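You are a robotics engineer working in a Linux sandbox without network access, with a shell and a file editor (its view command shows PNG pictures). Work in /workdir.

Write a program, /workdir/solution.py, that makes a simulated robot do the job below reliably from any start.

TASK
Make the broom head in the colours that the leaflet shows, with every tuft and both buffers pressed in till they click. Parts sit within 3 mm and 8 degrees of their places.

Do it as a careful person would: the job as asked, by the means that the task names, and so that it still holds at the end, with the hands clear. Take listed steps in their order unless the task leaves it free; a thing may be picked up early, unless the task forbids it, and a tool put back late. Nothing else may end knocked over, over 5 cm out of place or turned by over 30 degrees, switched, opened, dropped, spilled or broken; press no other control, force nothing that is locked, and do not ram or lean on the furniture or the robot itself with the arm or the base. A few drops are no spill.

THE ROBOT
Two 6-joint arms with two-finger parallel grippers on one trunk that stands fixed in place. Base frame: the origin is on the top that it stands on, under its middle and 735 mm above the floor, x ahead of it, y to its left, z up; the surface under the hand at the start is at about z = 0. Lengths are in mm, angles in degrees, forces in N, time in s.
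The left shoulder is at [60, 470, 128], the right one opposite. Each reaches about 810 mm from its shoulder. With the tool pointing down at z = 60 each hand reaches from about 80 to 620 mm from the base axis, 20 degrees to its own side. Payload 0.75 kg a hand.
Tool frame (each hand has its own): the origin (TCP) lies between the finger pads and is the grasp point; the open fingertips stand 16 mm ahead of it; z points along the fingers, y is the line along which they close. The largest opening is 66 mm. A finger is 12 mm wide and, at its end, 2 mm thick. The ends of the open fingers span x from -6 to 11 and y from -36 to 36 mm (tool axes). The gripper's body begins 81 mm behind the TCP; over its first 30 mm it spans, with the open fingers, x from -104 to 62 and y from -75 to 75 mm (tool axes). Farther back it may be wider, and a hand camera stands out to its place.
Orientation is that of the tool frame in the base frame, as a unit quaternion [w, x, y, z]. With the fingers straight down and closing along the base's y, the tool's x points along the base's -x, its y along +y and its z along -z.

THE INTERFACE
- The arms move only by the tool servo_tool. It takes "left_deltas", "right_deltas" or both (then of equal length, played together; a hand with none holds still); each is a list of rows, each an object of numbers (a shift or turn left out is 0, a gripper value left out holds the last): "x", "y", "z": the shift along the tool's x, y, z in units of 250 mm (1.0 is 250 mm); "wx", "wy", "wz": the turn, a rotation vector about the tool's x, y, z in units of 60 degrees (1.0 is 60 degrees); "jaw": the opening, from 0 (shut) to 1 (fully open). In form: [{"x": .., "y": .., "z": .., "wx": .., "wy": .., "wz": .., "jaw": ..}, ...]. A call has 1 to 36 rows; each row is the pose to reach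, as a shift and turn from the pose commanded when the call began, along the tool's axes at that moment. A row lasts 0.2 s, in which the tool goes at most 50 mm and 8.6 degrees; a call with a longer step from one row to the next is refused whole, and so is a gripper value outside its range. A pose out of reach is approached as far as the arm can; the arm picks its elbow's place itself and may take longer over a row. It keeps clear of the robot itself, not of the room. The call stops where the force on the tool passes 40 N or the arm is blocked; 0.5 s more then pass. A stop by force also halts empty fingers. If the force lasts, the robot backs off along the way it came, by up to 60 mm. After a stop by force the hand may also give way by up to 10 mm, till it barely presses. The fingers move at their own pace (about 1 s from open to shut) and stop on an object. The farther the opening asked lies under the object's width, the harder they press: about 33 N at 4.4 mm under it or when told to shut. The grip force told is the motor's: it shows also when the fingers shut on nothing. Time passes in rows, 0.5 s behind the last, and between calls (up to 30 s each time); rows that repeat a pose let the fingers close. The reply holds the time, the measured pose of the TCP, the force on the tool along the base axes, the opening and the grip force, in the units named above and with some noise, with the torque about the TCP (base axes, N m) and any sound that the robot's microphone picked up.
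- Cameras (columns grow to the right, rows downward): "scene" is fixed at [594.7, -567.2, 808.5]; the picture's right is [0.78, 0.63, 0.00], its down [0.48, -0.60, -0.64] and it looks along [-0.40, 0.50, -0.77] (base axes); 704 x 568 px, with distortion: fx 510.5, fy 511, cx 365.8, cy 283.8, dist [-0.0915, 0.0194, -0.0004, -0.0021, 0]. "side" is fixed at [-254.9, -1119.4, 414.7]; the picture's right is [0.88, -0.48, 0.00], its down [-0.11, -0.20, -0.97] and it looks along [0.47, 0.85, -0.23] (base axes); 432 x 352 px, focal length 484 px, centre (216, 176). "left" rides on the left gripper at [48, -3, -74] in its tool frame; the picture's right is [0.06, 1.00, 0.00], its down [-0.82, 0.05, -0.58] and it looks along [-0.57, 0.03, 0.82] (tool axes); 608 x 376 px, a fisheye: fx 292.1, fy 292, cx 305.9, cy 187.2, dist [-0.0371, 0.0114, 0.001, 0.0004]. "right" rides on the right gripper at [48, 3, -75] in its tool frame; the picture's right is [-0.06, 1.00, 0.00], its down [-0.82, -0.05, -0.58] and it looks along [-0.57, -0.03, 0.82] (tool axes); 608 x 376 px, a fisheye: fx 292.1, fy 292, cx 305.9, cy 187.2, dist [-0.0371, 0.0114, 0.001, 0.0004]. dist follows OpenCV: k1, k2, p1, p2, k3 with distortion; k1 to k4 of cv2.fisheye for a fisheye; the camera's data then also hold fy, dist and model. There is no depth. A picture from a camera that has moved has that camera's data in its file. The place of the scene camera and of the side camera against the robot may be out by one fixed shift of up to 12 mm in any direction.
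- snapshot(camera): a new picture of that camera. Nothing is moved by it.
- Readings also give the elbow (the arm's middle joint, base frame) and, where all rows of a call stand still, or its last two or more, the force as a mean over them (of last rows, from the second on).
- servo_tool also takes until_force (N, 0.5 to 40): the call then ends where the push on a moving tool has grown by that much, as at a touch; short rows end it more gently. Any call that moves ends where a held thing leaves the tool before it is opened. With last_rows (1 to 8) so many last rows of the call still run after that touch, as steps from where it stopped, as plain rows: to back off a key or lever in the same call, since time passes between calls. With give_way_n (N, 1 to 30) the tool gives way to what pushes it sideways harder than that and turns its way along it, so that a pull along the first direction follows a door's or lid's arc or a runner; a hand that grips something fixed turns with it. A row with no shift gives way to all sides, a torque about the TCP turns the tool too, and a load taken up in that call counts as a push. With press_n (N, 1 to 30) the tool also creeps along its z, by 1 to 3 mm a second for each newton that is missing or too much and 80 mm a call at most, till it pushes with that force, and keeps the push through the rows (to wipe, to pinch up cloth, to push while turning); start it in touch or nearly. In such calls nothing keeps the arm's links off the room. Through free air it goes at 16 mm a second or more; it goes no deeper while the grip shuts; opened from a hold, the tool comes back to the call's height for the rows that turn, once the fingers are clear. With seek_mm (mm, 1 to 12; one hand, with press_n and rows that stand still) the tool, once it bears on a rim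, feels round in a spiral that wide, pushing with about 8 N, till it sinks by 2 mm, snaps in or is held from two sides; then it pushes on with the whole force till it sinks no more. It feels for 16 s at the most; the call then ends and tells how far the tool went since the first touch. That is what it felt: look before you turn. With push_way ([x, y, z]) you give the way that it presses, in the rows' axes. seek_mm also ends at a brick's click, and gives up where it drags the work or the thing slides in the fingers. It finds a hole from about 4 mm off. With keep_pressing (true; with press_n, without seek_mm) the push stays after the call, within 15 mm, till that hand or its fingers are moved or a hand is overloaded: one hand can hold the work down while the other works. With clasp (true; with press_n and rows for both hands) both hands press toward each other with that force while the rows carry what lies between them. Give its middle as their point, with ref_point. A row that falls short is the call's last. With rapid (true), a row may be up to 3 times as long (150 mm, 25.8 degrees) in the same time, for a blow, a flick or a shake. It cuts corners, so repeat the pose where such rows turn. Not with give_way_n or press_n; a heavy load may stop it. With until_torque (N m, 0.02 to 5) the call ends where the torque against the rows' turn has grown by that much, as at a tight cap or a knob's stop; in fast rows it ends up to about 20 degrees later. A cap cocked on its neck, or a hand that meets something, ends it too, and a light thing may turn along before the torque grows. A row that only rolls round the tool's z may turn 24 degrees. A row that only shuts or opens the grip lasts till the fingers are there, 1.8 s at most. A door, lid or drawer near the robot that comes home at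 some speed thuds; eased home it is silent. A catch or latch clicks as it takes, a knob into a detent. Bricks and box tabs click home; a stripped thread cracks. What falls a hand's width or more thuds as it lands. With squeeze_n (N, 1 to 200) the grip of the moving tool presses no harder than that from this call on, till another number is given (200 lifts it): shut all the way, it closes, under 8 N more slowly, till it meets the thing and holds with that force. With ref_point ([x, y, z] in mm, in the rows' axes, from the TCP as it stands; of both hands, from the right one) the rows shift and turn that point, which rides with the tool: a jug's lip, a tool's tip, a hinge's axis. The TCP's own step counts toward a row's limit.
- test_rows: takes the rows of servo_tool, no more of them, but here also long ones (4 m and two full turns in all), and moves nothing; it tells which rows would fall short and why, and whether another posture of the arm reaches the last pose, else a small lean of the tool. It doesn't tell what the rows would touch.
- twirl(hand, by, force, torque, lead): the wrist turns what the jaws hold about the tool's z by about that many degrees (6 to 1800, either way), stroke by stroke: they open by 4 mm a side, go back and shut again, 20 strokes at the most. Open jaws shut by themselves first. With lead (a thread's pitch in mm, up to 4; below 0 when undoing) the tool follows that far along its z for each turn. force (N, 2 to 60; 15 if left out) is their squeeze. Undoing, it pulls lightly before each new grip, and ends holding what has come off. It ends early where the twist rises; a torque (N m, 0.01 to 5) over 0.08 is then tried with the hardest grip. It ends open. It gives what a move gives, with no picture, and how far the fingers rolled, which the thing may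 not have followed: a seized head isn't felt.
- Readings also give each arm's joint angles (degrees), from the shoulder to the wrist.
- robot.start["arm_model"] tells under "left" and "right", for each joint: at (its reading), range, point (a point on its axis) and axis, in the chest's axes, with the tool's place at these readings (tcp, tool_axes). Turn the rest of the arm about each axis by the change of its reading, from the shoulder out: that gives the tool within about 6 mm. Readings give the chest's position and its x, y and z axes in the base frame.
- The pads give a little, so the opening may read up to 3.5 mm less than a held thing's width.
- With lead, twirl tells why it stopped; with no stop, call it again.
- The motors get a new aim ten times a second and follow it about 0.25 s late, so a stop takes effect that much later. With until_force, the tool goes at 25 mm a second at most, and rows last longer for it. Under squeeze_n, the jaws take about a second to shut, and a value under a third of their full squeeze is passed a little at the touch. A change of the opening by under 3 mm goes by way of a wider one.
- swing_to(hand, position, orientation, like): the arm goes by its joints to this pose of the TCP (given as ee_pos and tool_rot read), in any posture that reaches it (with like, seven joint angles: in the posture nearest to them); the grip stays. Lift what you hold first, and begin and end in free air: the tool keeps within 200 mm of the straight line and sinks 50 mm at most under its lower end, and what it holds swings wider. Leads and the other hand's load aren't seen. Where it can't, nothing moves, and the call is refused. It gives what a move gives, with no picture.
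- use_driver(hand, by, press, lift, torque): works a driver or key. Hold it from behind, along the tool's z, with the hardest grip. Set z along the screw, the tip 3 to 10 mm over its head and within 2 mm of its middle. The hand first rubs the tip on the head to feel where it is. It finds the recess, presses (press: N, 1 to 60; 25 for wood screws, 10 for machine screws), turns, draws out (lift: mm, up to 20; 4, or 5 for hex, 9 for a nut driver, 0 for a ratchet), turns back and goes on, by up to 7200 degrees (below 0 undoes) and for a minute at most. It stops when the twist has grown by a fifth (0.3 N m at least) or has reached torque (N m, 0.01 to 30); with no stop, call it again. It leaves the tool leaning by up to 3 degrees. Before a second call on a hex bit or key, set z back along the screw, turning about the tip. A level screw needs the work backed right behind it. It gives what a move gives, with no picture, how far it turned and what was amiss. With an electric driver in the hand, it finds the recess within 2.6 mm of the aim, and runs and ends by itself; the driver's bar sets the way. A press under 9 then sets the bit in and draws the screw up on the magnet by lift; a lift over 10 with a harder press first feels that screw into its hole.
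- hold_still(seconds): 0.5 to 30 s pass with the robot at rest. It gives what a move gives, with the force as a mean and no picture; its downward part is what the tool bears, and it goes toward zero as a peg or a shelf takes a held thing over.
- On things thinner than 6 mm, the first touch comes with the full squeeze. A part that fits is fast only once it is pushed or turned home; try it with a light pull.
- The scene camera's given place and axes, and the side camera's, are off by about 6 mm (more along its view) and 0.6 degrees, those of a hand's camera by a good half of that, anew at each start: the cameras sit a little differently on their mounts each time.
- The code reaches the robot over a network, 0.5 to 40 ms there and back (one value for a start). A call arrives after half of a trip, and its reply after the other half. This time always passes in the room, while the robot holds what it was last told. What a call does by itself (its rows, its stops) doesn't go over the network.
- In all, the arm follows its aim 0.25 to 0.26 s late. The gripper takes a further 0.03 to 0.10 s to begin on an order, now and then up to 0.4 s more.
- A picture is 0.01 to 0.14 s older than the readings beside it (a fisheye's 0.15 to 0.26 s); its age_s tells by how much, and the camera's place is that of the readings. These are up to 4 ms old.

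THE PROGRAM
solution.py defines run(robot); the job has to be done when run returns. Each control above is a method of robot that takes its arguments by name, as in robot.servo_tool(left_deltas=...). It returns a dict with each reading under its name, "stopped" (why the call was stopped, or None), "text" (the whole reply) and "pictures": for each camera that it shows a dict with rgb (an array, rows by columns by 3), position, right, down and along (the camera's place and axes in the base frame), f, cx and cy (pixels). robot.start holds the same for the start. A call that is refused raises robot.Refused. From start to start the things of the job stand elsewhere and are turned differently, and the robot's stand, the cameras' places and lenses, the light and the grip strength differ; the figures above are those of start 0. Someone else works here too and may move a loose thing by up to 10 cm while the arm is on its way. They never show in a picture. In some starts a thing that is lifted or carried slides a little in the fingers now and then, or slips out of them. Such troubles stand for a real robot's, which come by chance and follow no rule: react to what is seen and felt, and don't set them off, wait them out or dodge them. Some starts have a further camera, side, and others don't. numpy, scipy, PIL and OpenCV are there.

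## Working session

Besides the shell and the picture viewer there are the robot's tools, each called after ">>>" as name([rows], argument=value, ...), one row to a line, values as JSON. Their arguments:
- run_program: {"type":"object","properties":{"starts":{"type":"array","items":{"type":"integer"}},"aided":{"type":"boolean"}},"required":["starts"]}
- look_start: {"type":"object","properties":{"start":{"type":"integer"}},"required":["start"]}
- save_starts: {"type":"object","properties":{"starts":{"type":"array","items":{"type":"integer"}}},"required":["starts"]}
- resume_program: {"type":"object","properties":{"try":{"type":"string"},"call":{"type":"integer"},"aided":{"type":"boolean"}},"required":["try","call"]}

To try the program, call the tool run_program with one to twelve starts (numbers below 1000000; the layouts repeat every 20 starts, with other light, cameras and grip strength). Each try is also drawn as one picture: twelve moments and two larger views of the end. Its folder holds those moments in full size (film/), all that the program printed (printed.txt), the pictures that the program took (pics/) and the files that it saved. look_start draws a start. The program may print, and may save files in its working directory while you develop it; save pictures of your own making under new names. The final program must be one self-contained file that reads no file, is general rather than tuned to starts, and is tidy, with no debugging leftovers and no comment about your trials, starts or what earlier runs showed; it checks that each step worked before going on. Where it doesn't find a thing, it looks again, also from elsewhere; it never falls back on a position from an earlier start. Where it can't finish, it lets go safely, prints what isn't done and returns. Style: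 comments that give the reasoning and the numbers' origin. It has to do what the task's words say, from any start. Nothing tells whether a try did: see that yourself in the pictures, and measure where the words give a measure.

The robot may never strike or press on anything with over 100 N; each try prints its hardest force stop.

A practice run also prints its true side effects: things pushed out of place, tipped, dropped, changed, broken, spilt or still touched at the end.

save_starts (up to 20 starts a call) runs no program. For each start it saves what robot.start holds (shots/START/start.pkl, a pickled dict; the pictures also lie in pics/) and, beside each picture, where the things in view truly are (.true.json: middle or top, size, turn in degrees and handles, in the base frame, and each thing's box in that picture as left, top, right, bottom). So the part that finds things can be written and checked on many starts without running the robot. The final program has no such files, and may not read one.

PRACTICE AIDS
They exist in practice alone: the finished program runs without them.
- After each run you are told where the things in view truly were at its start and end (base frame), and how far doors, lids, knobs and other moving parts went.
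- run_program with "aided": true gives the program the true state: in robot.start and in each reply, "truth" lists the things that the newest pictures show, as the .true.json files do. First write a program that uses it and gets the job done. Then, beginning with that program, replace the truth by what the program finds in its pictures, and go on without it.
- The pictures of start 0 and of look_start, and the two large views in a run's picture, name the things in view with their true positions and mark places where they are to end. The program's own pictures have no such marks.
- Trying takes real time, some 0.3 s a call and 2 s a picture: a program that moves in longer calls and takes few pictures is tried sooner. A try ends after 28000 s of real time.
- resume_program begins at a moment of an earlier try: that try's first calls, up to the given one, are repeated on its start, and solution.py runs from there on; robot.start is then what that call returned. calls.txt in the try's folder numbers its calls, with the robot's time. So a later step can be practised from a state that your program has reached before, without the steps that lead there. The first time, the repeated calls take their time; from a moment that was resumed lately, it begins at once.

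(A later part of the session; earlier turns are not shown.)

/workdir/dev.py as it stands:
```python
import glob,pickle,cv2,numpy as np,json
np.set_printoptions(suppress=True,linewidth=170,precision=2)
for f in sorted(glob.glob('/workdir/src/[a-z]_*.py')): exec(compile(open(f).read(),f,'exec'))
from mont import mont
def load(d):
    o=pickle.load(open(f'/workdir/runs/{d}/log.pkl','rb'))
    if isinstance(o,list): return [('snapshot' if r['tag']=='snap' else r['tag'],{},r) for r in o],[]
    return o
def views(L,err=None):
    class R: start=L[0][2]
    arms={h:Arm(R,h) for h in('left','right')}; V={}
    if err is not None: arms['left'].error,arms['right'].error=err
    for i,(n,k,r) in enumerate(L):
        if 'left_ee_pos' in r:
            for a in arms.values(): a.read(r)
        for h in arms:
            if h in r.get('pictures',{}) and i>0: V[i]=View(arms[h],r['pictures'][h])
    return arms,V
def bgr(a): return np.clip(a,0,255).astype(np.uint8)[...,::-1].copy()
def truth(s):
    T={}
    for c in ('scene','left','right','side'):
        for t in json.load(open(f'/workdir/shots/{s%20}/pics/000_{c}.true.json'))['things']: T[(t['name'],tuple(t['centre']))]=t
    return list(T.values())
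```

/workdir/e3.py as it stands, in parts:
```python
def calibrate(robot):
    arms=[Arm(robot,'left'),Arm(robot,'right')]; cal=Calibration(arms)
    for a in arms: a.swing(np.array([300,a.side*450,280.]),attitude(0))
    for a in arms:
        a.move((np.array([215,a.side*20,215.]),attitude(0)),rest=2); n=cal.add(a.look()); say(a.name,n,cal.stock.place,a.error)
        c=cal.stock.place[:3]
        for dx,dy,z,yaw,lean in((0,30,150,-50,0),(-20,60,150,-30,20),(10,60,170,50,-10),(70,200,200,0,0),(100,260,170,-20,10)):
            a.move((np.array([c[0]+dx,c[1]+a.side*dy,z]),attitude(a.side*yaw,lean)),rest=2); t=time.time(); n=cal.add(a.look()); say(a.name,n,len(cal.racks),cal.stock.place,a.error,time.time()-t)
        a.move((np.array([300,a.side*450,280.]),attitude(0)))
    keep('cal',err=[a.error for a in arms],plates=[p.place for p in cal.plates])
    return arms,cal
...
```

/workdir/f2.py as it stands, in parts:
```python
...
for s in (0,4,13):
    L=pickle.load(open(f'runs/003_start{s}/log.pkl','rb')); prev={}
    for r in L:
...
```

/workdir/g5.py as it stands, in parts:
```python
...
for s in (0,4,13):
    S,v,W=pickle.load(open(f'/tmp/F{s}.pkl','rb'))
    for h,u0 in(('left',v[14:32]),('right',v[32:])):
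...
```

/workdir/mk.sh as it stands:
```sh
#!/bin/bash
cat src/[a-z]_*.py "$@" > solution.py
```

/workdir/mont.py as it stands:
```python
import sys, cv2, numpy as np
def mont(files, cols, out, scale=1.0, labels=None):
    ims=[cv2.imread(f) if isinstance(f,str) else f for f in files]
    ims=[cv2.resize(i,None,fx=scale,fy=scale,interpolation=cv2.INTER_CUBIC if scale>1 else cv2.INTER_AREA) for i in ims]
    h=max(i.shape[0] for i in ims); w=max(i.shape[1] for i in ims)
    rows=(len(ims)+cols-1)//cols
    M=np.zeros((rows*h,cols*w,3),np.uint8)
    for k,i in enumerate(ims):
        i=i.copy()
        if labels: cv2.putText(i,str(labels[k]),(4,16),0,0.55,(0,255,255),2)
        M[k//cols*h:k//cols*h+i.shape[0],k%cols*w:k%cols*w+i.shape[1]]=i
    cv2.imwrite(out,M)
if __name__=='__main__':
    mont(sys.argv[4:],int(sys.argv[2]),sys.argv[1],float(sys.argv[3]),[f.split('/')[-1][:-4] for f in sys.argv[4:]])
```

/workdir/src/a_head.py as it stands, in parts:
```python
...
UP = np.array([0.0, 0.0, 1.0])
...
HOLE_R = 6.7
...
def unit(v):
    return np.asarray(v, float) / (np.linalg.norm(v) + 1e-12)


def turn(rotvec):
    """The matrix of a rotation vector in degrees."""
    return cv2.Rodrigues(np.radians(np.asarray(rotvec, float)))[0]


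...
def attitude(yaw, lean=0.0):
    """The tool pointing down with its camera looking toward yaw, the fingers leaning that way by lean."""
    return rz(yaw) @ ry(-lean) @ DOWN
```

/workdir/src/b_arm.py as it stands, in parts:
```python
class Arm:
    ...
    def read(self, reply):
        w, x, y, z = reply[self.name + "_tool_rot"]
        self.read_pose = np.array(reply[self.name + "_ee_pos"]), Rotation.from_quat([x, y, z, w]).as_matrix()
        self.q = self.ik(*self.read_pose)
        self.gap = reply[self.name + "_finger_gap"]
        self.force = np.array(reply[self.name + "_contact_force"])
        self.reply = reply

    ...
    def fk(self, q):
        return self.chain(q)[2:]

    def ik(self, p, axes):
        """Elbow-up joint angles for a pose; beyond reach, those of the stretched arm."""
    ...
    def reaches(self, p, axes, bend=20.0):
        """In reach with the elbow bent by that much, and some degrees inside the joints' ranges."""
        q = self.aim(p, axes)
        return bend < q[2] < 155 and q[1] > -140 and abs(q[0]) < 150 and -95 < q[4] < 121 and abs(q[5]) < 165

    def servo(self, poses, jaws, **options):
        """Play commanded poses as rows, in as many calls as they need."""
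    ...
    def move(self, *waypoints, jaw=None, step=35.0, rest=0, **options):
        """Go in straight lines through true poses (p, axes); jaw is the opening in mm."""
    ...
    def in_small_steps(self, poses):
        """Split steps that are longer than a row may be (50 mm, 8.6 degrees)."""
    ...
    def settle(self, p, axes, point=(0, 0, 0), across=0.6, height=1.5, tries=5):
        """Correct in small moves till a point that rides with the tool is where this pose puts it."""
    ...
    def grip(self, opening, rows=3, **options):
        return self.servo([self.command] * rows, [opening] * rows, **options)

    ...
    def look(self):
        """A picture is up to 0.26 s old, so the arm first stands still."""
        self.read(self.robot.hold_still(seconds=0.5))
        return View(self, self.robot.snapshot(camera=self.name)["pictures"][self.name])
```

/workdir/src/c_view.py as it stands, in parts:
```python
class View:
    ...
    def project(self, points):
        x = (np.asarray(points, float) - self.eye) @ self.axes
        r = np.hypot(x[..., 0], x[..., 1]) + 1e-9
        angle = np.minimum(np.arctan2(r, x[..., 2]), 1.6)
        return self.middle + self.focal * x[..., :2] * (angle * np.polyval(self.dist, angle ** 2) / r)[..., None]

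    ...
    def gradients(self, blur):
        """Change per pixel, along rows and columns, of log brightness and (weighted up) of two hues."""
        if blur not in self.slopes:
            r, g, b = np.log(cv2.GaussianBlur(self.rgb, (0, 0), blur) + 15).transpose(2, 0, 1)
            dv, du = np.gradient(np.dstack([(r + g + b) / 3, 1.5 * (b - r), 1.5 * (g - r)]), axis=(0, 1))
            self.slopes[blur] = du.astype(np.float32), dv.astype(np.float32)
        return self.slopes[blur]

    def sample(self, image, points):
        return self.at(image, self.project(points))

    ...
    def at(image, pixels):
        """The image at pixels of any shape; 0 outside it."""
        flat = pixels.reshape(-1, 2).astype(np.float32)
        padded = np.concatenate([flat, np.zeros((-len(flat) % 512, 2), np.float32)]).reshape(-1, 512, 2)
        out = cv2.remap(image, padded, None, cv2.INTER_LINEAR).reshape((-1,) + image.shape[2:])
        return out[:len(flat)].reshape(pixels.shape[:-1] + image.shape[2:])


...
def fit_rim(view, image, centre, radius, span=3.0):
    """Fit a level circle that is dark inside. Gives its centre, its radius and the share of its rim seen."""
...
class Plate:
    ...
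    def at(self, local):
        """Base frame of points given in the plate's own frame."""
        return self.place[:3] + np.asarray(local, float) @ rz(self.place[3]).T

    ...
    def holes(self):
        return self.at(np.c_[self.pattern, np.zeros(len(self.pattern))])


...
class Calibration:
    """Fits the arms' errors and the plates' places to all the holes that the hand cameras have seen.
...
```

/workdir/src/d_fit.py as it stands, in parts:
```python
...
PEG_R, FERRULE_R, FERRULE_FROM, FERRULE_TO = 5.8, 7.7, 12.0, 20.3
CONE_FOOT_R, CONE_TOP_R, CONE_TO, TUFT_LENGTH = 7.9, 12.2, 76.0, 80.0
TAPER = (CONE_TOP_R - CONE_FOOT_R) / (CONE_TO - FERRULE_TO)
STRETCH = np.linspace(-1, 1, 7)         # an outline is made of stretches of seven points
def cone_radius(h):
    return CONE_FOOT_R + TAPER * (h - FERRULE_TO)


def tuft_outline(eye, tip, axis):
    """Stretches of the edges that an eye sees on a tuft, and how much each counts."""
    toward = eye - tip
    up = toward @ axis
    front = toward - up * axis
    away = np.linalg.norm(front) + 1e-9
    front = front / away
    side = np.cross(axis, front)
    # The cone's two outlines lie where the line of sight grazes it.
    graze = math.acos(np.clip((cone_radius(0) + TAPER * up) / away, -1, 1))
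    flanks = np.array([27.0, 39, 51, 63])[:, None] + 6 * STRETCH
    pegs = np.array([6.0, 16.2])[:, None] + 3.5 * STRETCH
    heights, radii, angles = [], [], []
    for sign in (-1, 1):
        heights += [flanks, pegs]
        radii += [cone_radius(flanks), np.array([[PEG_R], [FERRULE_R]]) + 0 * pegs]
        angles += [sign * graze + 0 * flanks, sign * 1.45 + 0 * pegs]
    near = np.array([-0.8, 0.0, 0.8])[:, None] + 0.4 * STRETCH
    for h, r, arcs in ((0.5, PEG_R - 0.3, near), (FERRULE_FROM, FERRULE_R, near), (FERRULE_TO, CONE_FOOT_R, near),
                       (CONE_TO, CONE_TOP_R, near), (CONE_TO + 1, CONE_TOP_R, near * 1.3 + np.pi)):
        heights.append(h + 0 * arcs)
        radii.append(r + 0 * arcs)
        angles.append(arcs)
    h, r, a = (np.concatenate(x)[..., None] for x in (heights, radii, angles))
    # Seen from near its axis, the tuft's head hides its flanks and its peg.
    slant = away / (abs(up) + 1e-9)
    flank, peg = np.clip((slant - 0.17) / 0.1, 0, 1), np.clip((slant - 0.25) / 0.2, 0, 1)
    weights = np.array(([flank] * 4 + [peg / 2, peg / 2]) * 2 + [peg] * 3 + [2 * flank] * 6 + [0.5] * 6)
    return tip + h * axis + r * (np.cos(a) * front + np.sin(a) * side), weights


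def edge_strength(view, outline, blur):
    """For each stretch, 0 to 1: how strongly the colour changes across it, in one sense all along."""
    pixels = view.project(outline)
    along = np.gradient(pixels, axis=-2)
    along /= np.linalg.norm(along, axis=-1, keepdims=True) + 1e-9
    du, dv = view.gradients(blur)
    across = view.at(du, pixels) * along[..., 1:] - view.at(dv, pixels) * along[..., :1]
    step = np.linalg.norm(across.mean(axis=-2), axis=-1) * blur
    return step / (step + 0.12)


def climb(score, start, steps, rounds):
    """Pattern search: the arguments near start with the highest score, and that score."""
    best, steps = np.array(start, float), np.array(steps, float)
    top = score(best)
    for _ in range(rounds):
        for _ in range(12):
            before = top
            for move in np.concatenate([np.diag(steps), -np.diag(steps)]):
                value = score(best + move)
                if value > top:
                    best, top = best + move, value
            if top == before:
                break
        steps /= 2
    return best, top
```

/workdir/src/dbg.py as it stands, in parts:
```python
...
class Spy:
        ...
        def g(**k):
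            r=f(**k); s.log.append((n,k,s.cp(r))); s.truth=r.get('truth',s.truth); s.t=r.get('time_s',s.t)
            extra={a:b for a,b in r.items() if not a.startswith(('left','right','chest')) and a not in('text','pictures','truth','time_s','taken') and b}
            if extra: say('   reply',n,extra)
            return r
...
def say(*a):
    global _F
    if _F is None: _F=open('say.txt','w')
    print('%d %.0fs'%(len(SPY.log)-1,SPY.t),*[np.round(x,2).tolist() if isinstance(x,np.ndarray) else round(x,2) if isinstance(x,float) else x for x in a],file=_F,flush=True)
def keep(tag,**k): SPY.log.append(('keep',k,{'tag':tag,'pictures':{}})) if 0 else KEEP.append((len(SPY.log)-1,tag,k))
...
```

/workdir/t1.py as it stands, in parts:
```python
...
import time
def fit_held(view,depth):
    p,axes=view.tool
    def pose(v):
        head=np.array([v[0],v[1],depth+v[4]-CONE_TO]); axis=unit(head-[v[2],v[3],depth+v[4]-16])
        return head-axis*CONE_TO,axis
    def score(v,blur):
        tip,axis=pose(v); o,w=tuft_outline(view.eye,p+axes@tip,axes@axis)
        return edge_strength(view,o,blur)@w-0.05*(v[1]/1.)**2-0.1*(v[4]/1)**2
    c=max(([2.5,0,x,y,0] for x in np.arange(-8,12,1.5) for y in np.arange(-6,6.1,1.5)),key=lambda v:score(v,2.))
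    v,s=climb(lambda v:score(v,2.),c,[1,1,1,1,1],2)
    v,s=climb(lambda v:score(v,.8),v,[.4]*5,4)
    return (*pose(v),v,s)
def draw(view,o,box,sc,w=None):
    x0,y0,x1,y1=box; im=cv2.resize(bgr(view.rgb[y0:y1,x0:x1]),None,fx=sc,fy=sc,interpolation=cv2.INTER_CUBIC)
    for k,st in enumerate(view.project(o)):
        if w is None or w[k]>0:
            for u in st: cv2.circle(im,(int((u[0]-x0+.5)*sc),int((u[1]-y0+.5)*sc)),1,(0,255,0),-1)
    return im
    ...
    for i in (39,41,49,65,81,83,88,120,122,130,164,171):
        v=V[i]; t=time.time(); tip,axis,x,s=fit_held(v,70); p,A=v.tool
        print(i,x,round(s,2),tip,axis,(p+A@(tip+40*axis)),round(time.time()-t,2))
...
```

View /workdir/v/a.png

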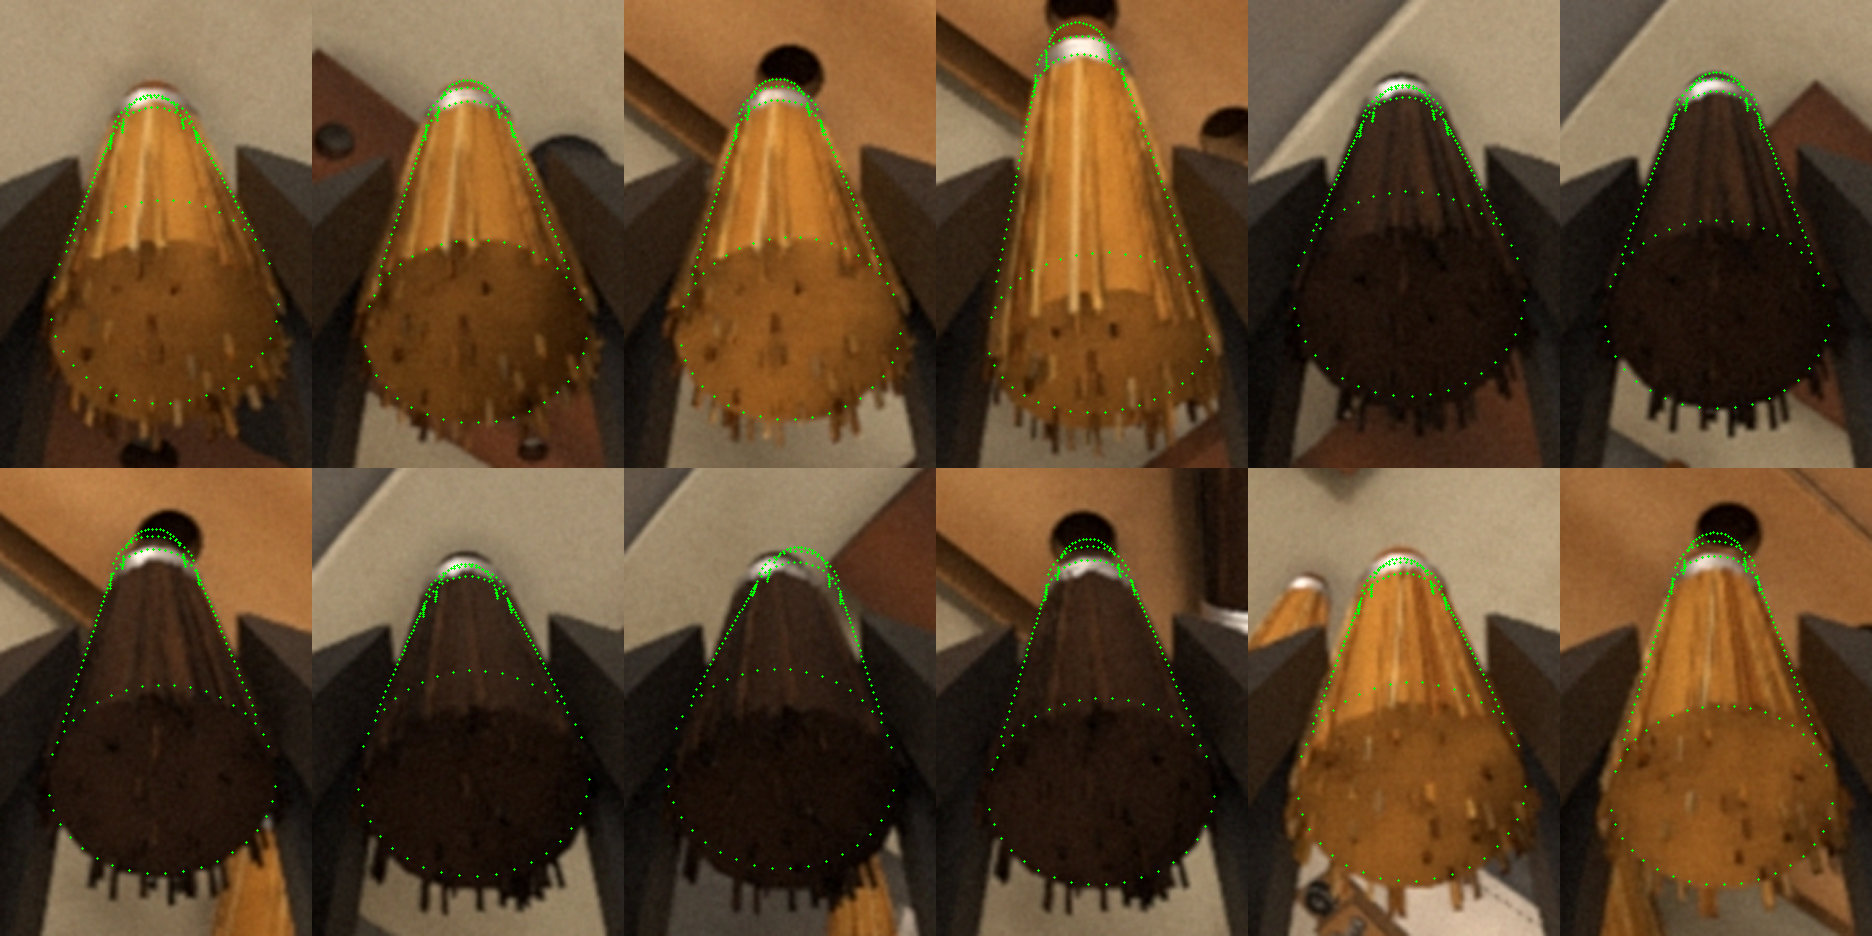

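```bash
cd /workdir; cat > t2.py <<'E'
from dev import *
acc={}
hs=np.arange(95,-12,-.15); ws=np.arange(-16,16,.15)
for s in (0,4,13):
    L,_=load(f'003_start{s}'); arms,V=views(L); cal=Calibration([arms['left'],arms['right']])
    S,v,W=pickle.load(open(f'/tmp/F{s}.pkl','rb')); 
    for x in S:
        vw=V[x['i']]; vw.eye,vw.axes=x['fit']
        for t in truth(s):
            if 'tuft' not in t['name']: continue
            c=np.r_[t['centre'][:2],12.]; d=vw.eye-c-[0,0,16]; el=np.degrees(np.arctan2(d[2],np.hypot(*d[:2])))
            px=vw.project([c,c+[0,0,80]])
            if np.linalg.norm(d)>340 or px[:,1].min()<5 or px[:,1].max()>370 or abs(px[:,0]-305).max()>260: continue
            if any(u[1]>120 and abs(u[0]-305)>85 for u in px): continue
            f=unit(d*[1,1,0]); sd=np.cross(UP,f)
            im=vw.sample(vw.rgb,c+hs[:,None,None]*UP+ws[None,:,None]*sd)
            for lo,hi in((42,50),(54,60),(64,70)):
                if lo<el<hi and 'cream' not in t['name']: acc.setdefault((t['name'],lo),[]).append((im,el,np.linalg.norm(d)))
ims=[]
for k in sorted(acc):
    im=bgr(np.median([a[0] for a in acc[k]],0)*1.3); print(k,len(acc[k]),np.mean([a[1:] for a in acc[k]],0))
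    for h in range(-10,95,5): y=int((95-h)/.15); cv2.line(im,(0,y),(12,y),(0,255,255)); cv2.putText(im,str(h),(14,y+4),0,.4,(0,255,255))
    for w in range(-15,16,5): x=int((w+16)/.15); cv2.line(im,(x,700),(x,714),(0,255,255))
    ims.append(im)
    col=np.median([a[0] for a in acc[k]],0)[:,95:120].mean(1); g=ndimage.gaussian_filter1d(col[:,2],3,order=1)
    k0=(hs<30)&(hs>-12); gg=g[k0]; hh=hs[k0]
    print('   edges',[(round(hh[i],1),round(float(gg[i]),1)) for i in range(1,len(gg)-1) if abs(gg[i])>.5 and abs(gg[i])>=max(abs(gg[max(0,i-8):i+8]))])
cv2.imwrite('v/a.png',np.hstack(ims))
E
python3 t2.py
```

```text
('dark brown tuft', 42) 54 [ 45.85 296.51]
   edges [(np.float64(16.2), 2.2), (np.float64(13.8), 2.5), (np.float64(11.7), 3.3), (np.float64(9.2), -3.9), (np.float64(2.1), -0.8), (np.float64(-2.4), 2.9), (np.float64(-8.8), 0.5)]
('dark brown tuft', 54) 23 [ 56.7  257.55]
   edges [(np.float64(14.1), 1.5), (np.float64(10.7), 0.8), (np.float64(8.6), 0.9), (np.float64(4.7), -1.2), (np.float64(0.5), 0.6), (np.float64(-1.5), 1.1), (np.float64(-4.5), -0.7), (np.float64(-8.2), 0.9)]
('dark brown tuft', 64) 11 [ 66.86 241.25]
   edges [(np.float64(-2.2), 2.0), (np.float64(-5.1), 1.0), (np.float64(-9.1), 0.9)]
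('golden tuft', 42) 35 [ 46.12 295.11]
   edges [(np.float64(20.1), 0.5), (np.float64(18.0), 0.6), (np.float64(8.4), -1.3), (np.float64(-2.7), 1.2), (np.float64(-8.8), 0.7)]
('golden tuft', 54) 33 [ 56.64 258.43]
   edges [(np.float64(5.4), 0.7), (np.float64(2.4), 1.4), (np.float64(-1.0), -0.8), (np.float64(-3.7), -1.6), (np.float64(-11.2), 1.0)]
('golden tuft', 64) 8 [ 67.36 228.36]
   edges [(np.float64(0.5), 0.9), (np.float64(-2.8), 1.3), (np.float64(-11.2), -0.9)]
```

View /workdir/v/a.png

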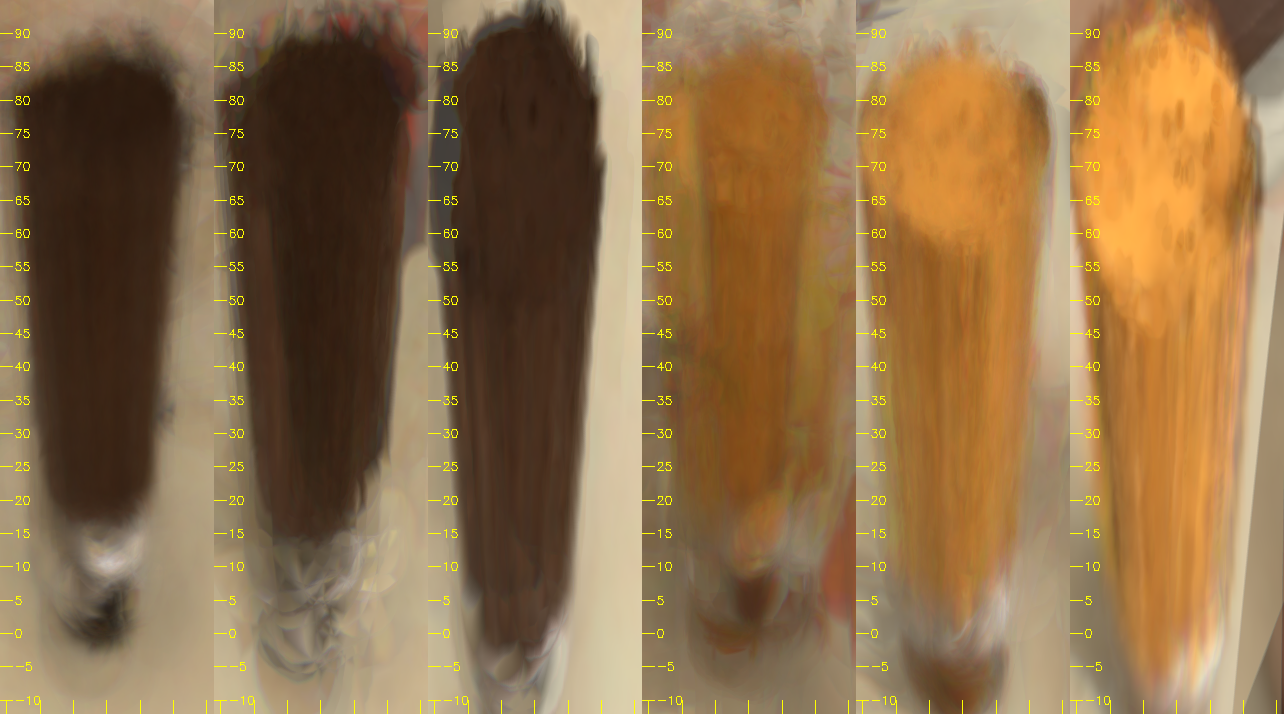

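```bash
cd /workdir
python3 - <<'E'
s=open('src/d_fit.py').read()
a=s.index('def tuft_outline'); b=s.index('def climb')
s=s[:a]+'''def tuft_outline(eye, tip, axis):
    """Stretches of the edges that an eye sees on a tuft, how much each counts, and on which side metal lies."""
    toward = eye - tip
    up = toward @ axis
    front = toward - up * axis
    away = np.linalg.norm(front) + 1e-9
    front = front / away
    side = np.cross(axis, front)
    # The cone's two outlines lie where the line of sight grazes it.
    graze = math.acos(np.clip((cone_radius(0) + TAPER * up) / away, -1, 1))
    flanks = np.array([27.0, 39, 51, 63])[:, None] + 6 * STRETCH
    pegs = np.array([5.0])[:, None] + 3.5 * STRETCH
    heights, radii, angles = [], [], []
    for sign in (-1, 1):
        heights += [flanks, pegs]
        radii += [cone_radius(flanks), PEG_R + 0 * pegs]
        angles += [sign * graze + 0 * flanks, sign * 1.45 + 0 * pegs]
    near = np.array([-0.8, 0.0, 0.8])[:, None] + 0.4 * STRETCH
    for h, r, arcs in ((0.0, PEG_R, near), (FERRULE_FROM, FERRULE_R, near), (FERRULE_TO, CONE_FOOT_R, near),
                       (CONE_TO, CONE_TOP_R, near), (CONE_TO + 1, CONE_TOP_R, near * 1.3 + np.pi)):
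        heights.append(h + 0 * arcs)
        radii.append(r + 0 * arcs)
        angles.append(arcs)
    h, r, a = (np.concatenate(x)[..., None] for x in (heights, radii, angles))
    # Seen from near its axis, the tuft's head hides its flanks and its peg.
    slant = away / (abs(up) + 1e-9)
    flank, peg = np.clip((slant - 0.17) / 0.1, 0, 1), np.clip((slant - 0.25) / 0.2, 0, 1)
    weights = np.array(([flank] * 4 + [peg / 2]) * 2 + [peg] * 3 + [2 * flank] * 6 + [0.7] * 6)
    metal = np.array([0] * 13 + [1] * 3 + [-1] * 3 + [0] * 6)
    return tip + h * axis + r * (np.cos(a) * front + np.sin(a) * side), weights, metal


def edge_strength(view, outline, blur, metal=0):
    """For each stretch, 0 to 1: how strongly the colour changes across it, in one sense all along.

    Where metal is not 0, only a change toward lighter and bluer on that side counts.
    """
    pixels = view.project(outline)
    along = np.gradient(pixels, axis=-2)
    along /= np.linalg.norm(along, axis=-1, keepdims=True) + 1e-9
    du, dv = view.gradients(blur)
    across = (view.at(du, pixels) * along[..., 1:] - view.at(dv, pixels) * along[..., :1]).mean(axis=-2) * blur
    step = np.where(metal, metal * (across @ [0.5, 0.8, 0.3]), np.linalg.norm(across, axis=-1))
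    return step / (np.abs(step) + 0.12)


def tuft_match(view, tip, axis, blur):
    outline, weights, metal = tuft_outline(view.eye, tip, axis)
    return edge_strength(view, outline, blur, metal) @ weights


'''+s[b:]+'''def fit_held_tuft(view, tip, axis):
    """Where a tuft that is expected at (tip, axis) in the tool's frame truly sits in the fingers."""
    p, axes = view.tool
    basis = np.array([np.cross(axis, [0, 1, 0]), [0, 1, 0], axis])

    def pose(v):
        head = tip + CONE_TO * axis + np.array([v[0], v[1], v[4]]) @ basis
        new_axis = unit(head - tip - 16 * axis - np.array([v[2], v[3], v[4]]) @ basis)
        return head - CONE_TO * new_axis, new_axis

    def score(v, blur):
        new_tip, new_axis = pose(v)
        return tuft_match(view, p + axes @ new_tip, axes @ new_axis, blur) - 0.05 * v[1] ** 2 - 0.1 * v[4] ** 2

    v = max((np.array([0, 0, x, y, 0]) for x in np.arange(-9, 9.1, 1) for y in np.arange(-6, 6.1, 1.5)),
            key=lambda v: score(v, 1.5))
    v = max((v + [x, 0, 0, 0, 0] for x in np.arange(-7, 7.1, 0.7)), key=lambda v: score(v, 1.5))
    v, _ = climb(lambda v: score(v, 1.5), v, [0.7] * 5, 2)
    v, match = climb(lambda v: score(v, 0.8), v, [0.3] * 5, 3)
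    return *pose(v), match


def fit_standing_tuft(views, foot, reach=6.0):
    """The foot of an upright tuft near the given one, and how well it matches."""
    def score(v, blur):
        return sum(tuft_match(view, foot + [v[0], v[1], 0], UP, blur) for view in views) / len(views)

    steps = np.arange(-reach, reach + 0.1, 1.5)
    v = max(((x, y) for x in steps for y in steps), key=lambda v: score(v, 1.5))
    v, match = climb(lambda v: score(v, 0.8), v, [0.6, 0.6], 3)
    return foot + [v[0], v[1], 0], match


'''
open('src/d_fit.py','w').write(s)
s=open('t1.py').read()
a=s.index('def fit_held'); b=s.index('def draw')
s=s[:a]+s[b:]
s=s.replace("tip,axis,x,s=fit_held(v,70)","tip,axis,s=fit_held_tuft(v,np.array([0,0,70.]),-UP); x=''")
open('t1.py','w').write(s)
E
python3 t1.py
cat > e4.py <<'E'
STIFF=np.array([400.,230,340,60,100,30])
def give(a,point,force):
    q=a.q; p,axes=a.fk(q); x=p+axes@point
    J=np.array([(lambda f:f[0]+f[1]@point-x)(a.fk(q+d*.01))/.01 for d in np.eye(6)]).T   # mm/deg
    return np.degrees(J.T@force*57.3/1000/STIFF),J
def run(robot):
    T0=robot.truth
    arms,cal=calibrate(robot); a=arms[1]; R=attitude(45,12)
    T=sorted([t for t in T0 if 'tuft' in t['name'] and t['tilt']<3 and t['centre'][0]<440 and a.reaches(np.r_[t['centre'][:2],150],R,25)],key=lambda t:t['centre'][0])
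    for n,t in enumerate(T[:5]):
        foot=np.r_[t['centre'][:2],12.]; off=R@[2.5,0,0]
        a.move((foot+[0,0,140]-off,R),(foot+[0,0,112]-off,R),jaw=44); v=a.look(); foot,m=fit_standing_tuft([v],foot); say('standing',foot,t['centre'],m)
        G=foot+[0,0,70]-off
        a.move((G,R),step=15); say('settle',a.settle(G,R)); p,A=a.pose; tip,axis=A.T@(foot-p),A.T@UP
        a.grip(0,rows=6); say('gap',a.gap,tip,axis)
        a.move((G+[0,0,110],R))
        if n==0:
            a.move((np.array([330,-60,230.]),attitude(45,12))); v=a.look(); tip1,axis1,m=fit_held_tuft(v,tip,axis); c=a.pose[0]+a.pose[1]@(tip1+35*axis1); b=arms[0]; Rb=attitude(-63,55)
            for d,dz in((150,0),(115,0)):
                pb=c-Rb@(np.array([48,0,-74])+d*np.array([-.57,0,.82])); b.move((pb+[0,40,60],Rb),(pb,Rb)); b.look(); keep('side',tip=a.pose[0]+a.pose[1]@tip1,axis=a.pose[1]@axis1)
            b.move((pb+[0,60,60],Rb),(np.array([300,450,280.]),attitude(0)))
        hole=cal.stock.holes[[3,2,1,10,9][n]]
        a.move((hole+[0,0,80]-R@tip,R),(hole+[0,0,36]-R@tip,R)); v=a.look(); tip,axis,m=fit_held_tuft(v,tip,axis); keep('held',tip=tip,axis=axis)
        c,rad,seen=fit_rim(v,cv2.GaussianBlur(v.rgb[...,0],(0,0),.6),hole,HOLE_R); say('held',tip,axis,m,'hole',c-hole,rad,seen,near('tuft',hole)['tilt'])
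        if seen>.7: hole=c
        R2=turn(np.degrees(np.cross(R@axis,UP)))@R
        ok=False
        for k,d in enumerate([(0,0),(0,0),(.8,0),(-.8,0),(0,.8),(0,-.8)]):
            P=hole+[d[0],d[1],2.5]-R2@tip
            a.move((P+[0,0,3],R2)) if k==0 else 0
            _,J=give(a,tip,UP); P[:2]-=J[:2,1]/J[2,1]*-2.5
            a.move((P,R2),rest=1); say('settle',a.settle(P,R2,tip,across=.25,height=1,tries=8))
            tipnow=lambda: a.pose[0]+a.pose[1]@tip-hole
            if k<2: v=a.look(); t2,a2,m=fit_held_tuft(v,tip,axis); say('again',t2,a2,m,near('tuft',hole)['tilt'])
            qc=a.ik(*a.command); qc[1]=a.q[1]+a.sag[1]+a.FRICTION[1]
            for s in range(1,7):
                qc[1]+=-2/J[2,1]; a.servo([a.fk(qc)]*2,[None]*2); say('  down',tipnow(),a.force)
            a.look()
            if tipnow()[2]<-3.5: ok=True; break
            a.move((P+[0,0,2],R2))
        if ok:
            goal=hole+[0,0,-12]-R2@tip; a.move((goal,R2),step=4,rest=1); say('in',tipnow(),a.force); base=a.ik(*a.command)
            for F in range(4,37,4):
                dq,J=give(a,tip,-UP*F); r=a.servo([a.fk(base+dq)]*2,[None]*2); say('  press',F,tipnow(),a.force,a.gap)
                if r['stopped'] or 'click' in r['text']: say(r['text'][-200:]); break
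            a.look(); a.servo(a.in_small_steps([a.fk(a.q+a.sag)]),[None]*9); say('unload',tipnow(),a.force)
        else: a.move((hole+[0,0,80]-R@tip,R),(G+[0,0,110],R),(G,R))
        a.grip(34,rows=4); say('open',tipnow()); a.move((a.pose[0]+[0,0,80],R)); a.look(); say(near('tuft',hole))
E
sed -n '1,/^def run/p' e3.py | head -n -1 > e_cal.py; sed -i 's/,rest=2)/)/g' e_cal.py; ./mk.sh e_cal.py e4.py src/dbg.py
```

```text
39  12.9 [-1.79 -2.53 69.56] [-0.02  0.04 -1.  ] [ 294.69 -346.64   51.5 ] 0.23
41  12.25 [-1.94 -2.63 70.29] [-0.02  0.04 -1.  ] [ 293.62 -346.12  159.8 ] 0.24
49  14.29 [-1.6 -1.3 70.3] [-0.03  0.01 -1.  ] [288.19 -31.38  78.75] 0.22
65  15.85 [12.53 -2.94 66.57] [-0.25  0.06 -0.97] [292.45 -23.62  75.44] 0.29
81  12.02 [-0.17 -1.59 69.93] [-0.01  0.02 -1.  ] [ 340.26 -421.51   53.06] 0.25
83  11.82 [-0.24 -1.45 69.62] [-0.01  0.02 -1.  ] [ 339.1  -420.    160.05] 0.24
88  13.24 [-0.28 -1.5  69.9 ] [-0.01  0.02 -1.  ] [287.89 -71.74  81.18] 0.25
120  11.74 [-2.33 -2.4  69.49] [ 0.    0.04 -1.  ] [ 426.09 -408.47   52.91] 0.27
122  11.49 [-2.34 -2.76 69.15] [-0.    0.04 -1.  ] [ 424.95 -408.21  160.76] 0.27
130  12.72 [-2.17 -2.4  69.41] [-0.01  0.04 -1.  ] [ 286.15 -107.93   81.5 ] 0.28
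164  13.06 [-1.7  -2.18 69.91] [-0.02  0.04 -1.  ] [ 428.53 -131.33  158.38] 0.27
171  14.4 [-1.16 -2.28 69.93] [-0.02  0.05 -1.  ] [247.23 -28.9   82.25] 0.25
```

>>> run_program(starts=[0], aided=true)

```text
start 0: the program ran to its end; ended at 255 s after 244 calls; force stops 0; side effects: none; picture: runs/005_start0/film.png
truly, at the start (base frame, mm): cream tuft middle [442.0, 222.0, 52.0], turned -105.0 degrees; cream tuft middle [431.0, 50.0, 52.0], turned -146.0 degrees; cream tuft middle [492.0, -181.0, 52.0], turned 169.0 degrees; cream tuft middle [389.0, 356.0, 52.0], turned -37.0 degrees; cream tuft middle [277.0, 340.0, 52.0], turned -142.0 degrees; cream tuft middle [489.0, 203.0, 52.0], turned -110.0 degrees; golden tuft middle [475.0, -134.0, 52.0], turned 113.0 degrees; golden tuft middle [426.0, -136.0, 52.0], turned 140.0 degrees; golden tuft middle [291.0, -349.0, 52.0], turned -60.0 degrees; golden tuft middle [508.0, -299.0, 52.0], turned -86.0 degrees; dark brown tuft middle [419.0, 3.0, 52.0], turned 23.0 degrees; dark brown tuft middle [422.0, -411.0, 52.0], turned 90.0 degrees; dark brown tuft middle [336.0, -424.0, 52.0], turned -122.0 degrees; dark brown tuft middle [322.0, 185.0, 52.0], turned -77.0 degrees; rubber buffer middle [288.0, 245.0, 20.0], turned -88.0 degrees; rubber buffer middle [316.0, -281.0, 20.0], turned 147.0 degrees
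truly, at the end (base frame, mm): cream tuft middle [442.0, 222.0, 52.0], turned -105.0 degrees; cream tuft middle [431.0, 50.0, 52.0], turned -146.0 degrees; cream tuft middle [492.0, -181.0, 52.0], turned 169.0 degrees; cream tuft middle [389.0, 356.0, 52.0], turned -37.0 degrees; cream tuft middle [277.0, 340.0, 52.0], turned -142.0 degrees; cream tuft middle [489.0, 203.0, 52.0], turned -110.0 degrees; golden tuft middle [475.0, -134.0, 52.0], turned 113.0 degrees; golden tuft middle [238.0, -36.0, 62.0], turned 140.0 degrees; golden tuft middle [280.0, -35.0, 62.0], turned -60.0 degrees; golden tuft middle [508.0, -299.0, 52.0], turned -86.0 degrees; dark brown tuft middle [419.0, 3.0, 52.0], turned 23.0 degrees; dark brown tuft middle [280.0, -115.0, 62.0], turned 89.0 degrees; dark brown tuft middle [280.0, -75.0, 62.0], turned -123.0 degrees; dark brown tuft middle [322.0, 185.0, 52.0], turned -77.0 degrees; rubber buffer middle [288.0, 245.0, 20.0], turned -88.0 degrees; rubber buffer middle [316.0, -281.0, 20.0], turned 147.0 degrees
```

```bash
cd /workdir; d=$(ls -dt runs/* | head -1); echo $d; tail -n +13 $d/say.txt | cut -c1-170 | head -110
```

```text
runs/005_start0
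43 59s standing [295.8, -347.65, 12.0] [291.0, -349.0, 52.0] 13.51
44 60s settle [0.06, 0.02, -1.4]
45 62s gap 20.5 [16.7, 0.06, 67.12] [-0.21, -0.0, -0.98]
59 84s held [16.86, -1.12, 67.07] [-0.27, 0.01, -0.96] 15.13 hole [0.2, -0.16, 0.0] 6.71 1.0 0
66 90s settle [-0.02, 0.01, -0.54]
68 91s again [17.41, 0.07, 66.92] [-0.28, -0.0, -0.96] 15.94 4
69 92s   down [-1.67, 0.7, -1.14] [-0.1, -0.7, 0.7]
70 93s   down [-1.67, 0.7, -1.24] [-0.1, 0.9, 1.9]
71 94s   down [-0.74, 0.3, -2.27] [0.5, -0.6, 2.3]
72 95s   down [-0.2, -0.79, -6.42] [0.8, -0.9, 2.0]
73 96s   down [0.06, -0.4, -7.1] [0.3, 0.7, 1.3]
74 97s   down [-0.14, -0.96, -9.52] [2.0, -0.7, 0.7]
77 99s in [0.05, -0.01, -14.33] [1.8, 3.3, 0.5]
78 100s   press 4 [-0.01, -0.16, -14.71] [2.6, 2.0, 1.8] 20.5
79 101s   press 8 [0.21, -0.64, -14.79] [0.9, 2.0, 4.3] 20.5
80 102s   press 12 [0.12, -1.11, -14.81] [2.4, 1.5, 7.6] 20.5
81 102s   press 16 [0.15, -1.24, -14.92] [0.6, 0.6, 9.1] 20.5
82 103s   press 20 [0.03, -1.38, -14.93] [2.3, 0.7, 13.1] 20.5
83 104s   press 24 [0.15, -1.44, -15.03] [1.6, 0.6, 17.9] 20.5
84 105s   press 28 [0.15, -1.44, -15.03] [1.8, -0.8, 20.8] 20.5
85 106s   press 32 [0.15, -1.24, -14.92] [1.4, 0.4, 26.1] 20.5
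86 107s   press 36 [-0.06, -1.28, -15.02] [1.0, -2.3, 28.5] 20.5
89 109s unload [-0.4, -0.75, -14.7] [0.9, 0.1, 1.6]
90 110s open [-1.33, -0.17, -14.68]
93 113s {'name': 'golden tuft', 'centre': [280.0, -35.0, 62.0], 'size': [25.0, 25.0, 80.0], 'yaw': -60.0, 'tilt': 0, 'foot_top_z': [22.0, 102.0]}
96 117s standing [341.55, -422.65, 12.0] [336.0, -424.0, 52.0] 13.6
102 123s settle [-0.37, 1.34, 0.32]
103 125s gap 20.8 [17.76, -1.1, 68.65] [-0.21, -0.0, -0.98]
107 130s held [19.29, -0.67, 68.23] [-0.23, 0.0, -0.97] 14.95 hole [0.03, -0.24, 0.0] 6.73 0.88 1
117 140s settle [-0.38, -0.93, -0.21]
119 141s again [19.07, -0.2, 68.13] [-0.23, -0.01, -0.97] 15.2 1
120 142s   down [0.41, 0.08, -0.01] [-0.2, 0.0, 1.6]
121 143s   down [-0.19, -0.55, -3.79] [-0.9, 0.1, 1.1]
122 144s   down [-0.31, -0.6, -4.29] [-0.6, 0.5, 0.7]
123 144s   down [-0.21, -0.67, -5.99] [0.0, -0.3, 1.1]
124 145s   down [-0.43, -0.69, -8.98] [0.1, -0.2, 0.8]
125 146s   down [-0.51, -0.86, -9.68] [-0.3, 0.7, 1.3]
128 148s in [0.78, -0.34, -14.4] [1.5, 3.6, 0.3]
129 149s   press 4 [0.81, -0.4, -14.41] [2.3, 2.8, 1.7] 20.8
130 150s   press 8 [0.65, -0.51, -14.5] [0.1, 0.8, 4.4] 20.8
131 151s   press 12 [0.66, -0.61, -14.6] [0.5, 0.1, 8.7] 20.8
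132 152s   press 16 [0.77, -0.65, -14.61] [-0.4, 0.6, 9.7] 20.8
133 153s   press 20 [0.97, -0.85, -14.51] [0.1, 0.1, 13.9] 20.8
134 154s   press 24 [0.85, -0.89, -14.6] [-0.4, -0.5, 16.5] 20.8
135 155s   press 28 [0.73, -1.07, -14.6] [-0.9, -0.9, 21.2] 20.8
136 156s   press 32 [0.74, -0.97, -14.7] [-0.3, -2.8, 26.8] 20.8
137 156s   press 36 [0.79, -0.82, -14.69] [-1.1, -2.1, 29.7] 20.8
140 158s unload [0.51, -0.44, -14.39] [0.5, 1.3, 1.7]
141 160s open [0.19, -0.84, -14.39]
144 162s {'name': 'dark brown tuft', 'centre': [280.0, -75.0, 62.0], 'size': [25.0, 25.0, 80.0], 'yaw': -123.0, 'tilt': 0, 'foot_top_z': [22.0, 102.0]}
147 166s standing [427.7, -409.2, 12.0] [422.0, -411.0, 52.0] 14.03
151 170s settle [-0.23, -0.54, -0.49]
152 172s gap 20.5 [16.36, 0.22, 68.12] [-0.21, -0.0, -0.98]
156 177s held [16.03, 0.07, 67.74] [-0.23, -0.01, -0.97] 15.01 hole [-0.3, -0.39, 0.0] 6.71 1.0 1
166 186s settle [-0.42, 0.23, 0.53]
168 187s again [16.15, 0.08, 67.63] [-0.23, -0.01, -0.97] 14.63 1
169 188s   down [-0.5, 0.83, 2.33] [-1.2, -2.3, 0.4]
170 189s   down [0.44, 0.29, 1.41] [-0.9, -1.1, 0.4]
171 190s   down [-1.05, 0.4, -1.1] [-0.9, -0.8, 0.1]
172 191s   down [-0.08, 0.94, -2.39] [0.0, -1.3, 0.9]
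173 192s   down [-0.01, -0.04, -4.81] [-0.3, -0.5, 0.7]
174 193s   down [0.17, -0.9, -6.92] [-0.9, -1.4, 0.3]
177 195s in [0.44, -0.24, -12.19] [1.1, 3.8, -0.5]
178 196s   press 4 [0.25, -0.67, -13.89] [2.4, 2.6, -1.5] 20.5
179 197s   press 8 [0.25, -0.94, -14.48] [1.8, 4.1, 1.6] 20.5
180 198s   press 12 [0.37, -0.99, -14.78] [2.2, 3.4, 7.4] 20.5
181 199s   press 16 [0.15, -1.24, -14.68] [0.7, 1.4, 7.8] 20.5
182 200s   press 20 [0.21, -1.26, -14.78] [1.9, 1.2, 11.9] 20.5
183 201s   press 24 [0.21, -1.26, -14.88] [1.6, 1.6, 15.3] 20.5
184 202s   press 28 [0.12, -1.53, -14.89] [1.2, 0.0, 17.6] 20.5
185 202s   press 32 [0.12, -1.63, -15.1] [0.6, -0.1, 21.4] 20.5
186 203s   press 36 [0.02, -1.63, -15.1] [1.3, 0.1, 25.6] 20.5
189 205s unload [-0.32, -1.3, -14.69] [0.4, 0.5, 1.1]
190 207s open [-0.32, -1.4, -14.69]
193 209s {'name': 'dark brown tuft', 'centre': [280.0, -115.0, 62.0], 'size': [25.0, 25.0, 80.0], 'yaw': 89.0, 'tilt': 0, 'foot_top_z': [22.0, 102.0]}
196 212s standing [430.65, -133.9, 12.0] [426.0, -136.0, 52.0] 15.0
202 217s settle [-0.19, 1.21, -0.51]
203 219s gap 20.8 [17.92, -0.86, 67.75] [-0.21, -0.0, -0.98]
207 224s held [17.78, -0.56, 67.01] [-0.23, 0.02, -0.97] 15.25 hole [-0.46, -0.32, 0.0] 6.67 1.0 1
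217 233s settle [1.14, 0.94, 2.01]
219 234s again [17.95, -0.83, 67.09] [-0.24, 0.03, -0.97] 16.5 2
220 235s   down [1.77, 1.51, 4.29] [-1.1, -1.6, -0.3]
221 236s   down [0.73, 1.35, 0.9] [-0.4, -1.4, -0.9]
222 237s   down [0.83, 1.91, 0.11] [-1.2, -1.4, 0.7]
223 238s   down [1.07, 1.13, -2.28] [-1.1, -1.5, 1.0]
224 239s   down [1.15, 1.24, -2.37] [-1.8, -1.6, 3.0]
225 240s   down [0.89, 0.08, -7.5] [-1.1, -2.4, 0.2]
228 242s in [0.88, -0.3, -13.91] [1.1, 3.0, -0.9]
229 243s   press 4 [0.82, -0.28, -14.2] [0.5, 1.8, 2.4] 20.8
230 244s   press 8 [0.66, -0.24, -14.29] [1.3, 2.8, 5.9] 20.8
231 245s   press 12 [0.76, -0.24, -14.29] [1.5, 0.9, 5.0] 20.8
232 246s   press 16 [0.54, -0.38, -14.39] [0.0, 0.6, 6.7] 20.8
233 246s   press 20 [0.33, -0.38, -14.39] [0.3, 2.1, 13.4] 20.8
234 247s   press 24 [0.33, -0.38, -14.49] [1.5, 0.9, 18.1] 20.8
235 248s   press 28 [0.25, -0.66, -14.49] [0.1, -0.1, 18.4] 20.8
236 249s   press 32 [0.14, -0.66, -14.59] [0.5, -0.5, 25.0] 20.8
237 250s   press 36 [0.14, -0.66, -14.59] [0.4, -0.7, 28.0] 20.8
240 252s unload [-0.23, -0.3, -14.17] [0.5, 2.4, 2.3]
241 253s open [-0.34, -0.12, -14.67]
244 255s {'name': 'golden tuft', 'centre': [238.0, -36.0, 62.0], 'size': [25.0, 25.0, 80.0], 'yaw': 140.0, 'tilt': 0, 'foot_top_z': [22.0, 102.0]}
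```

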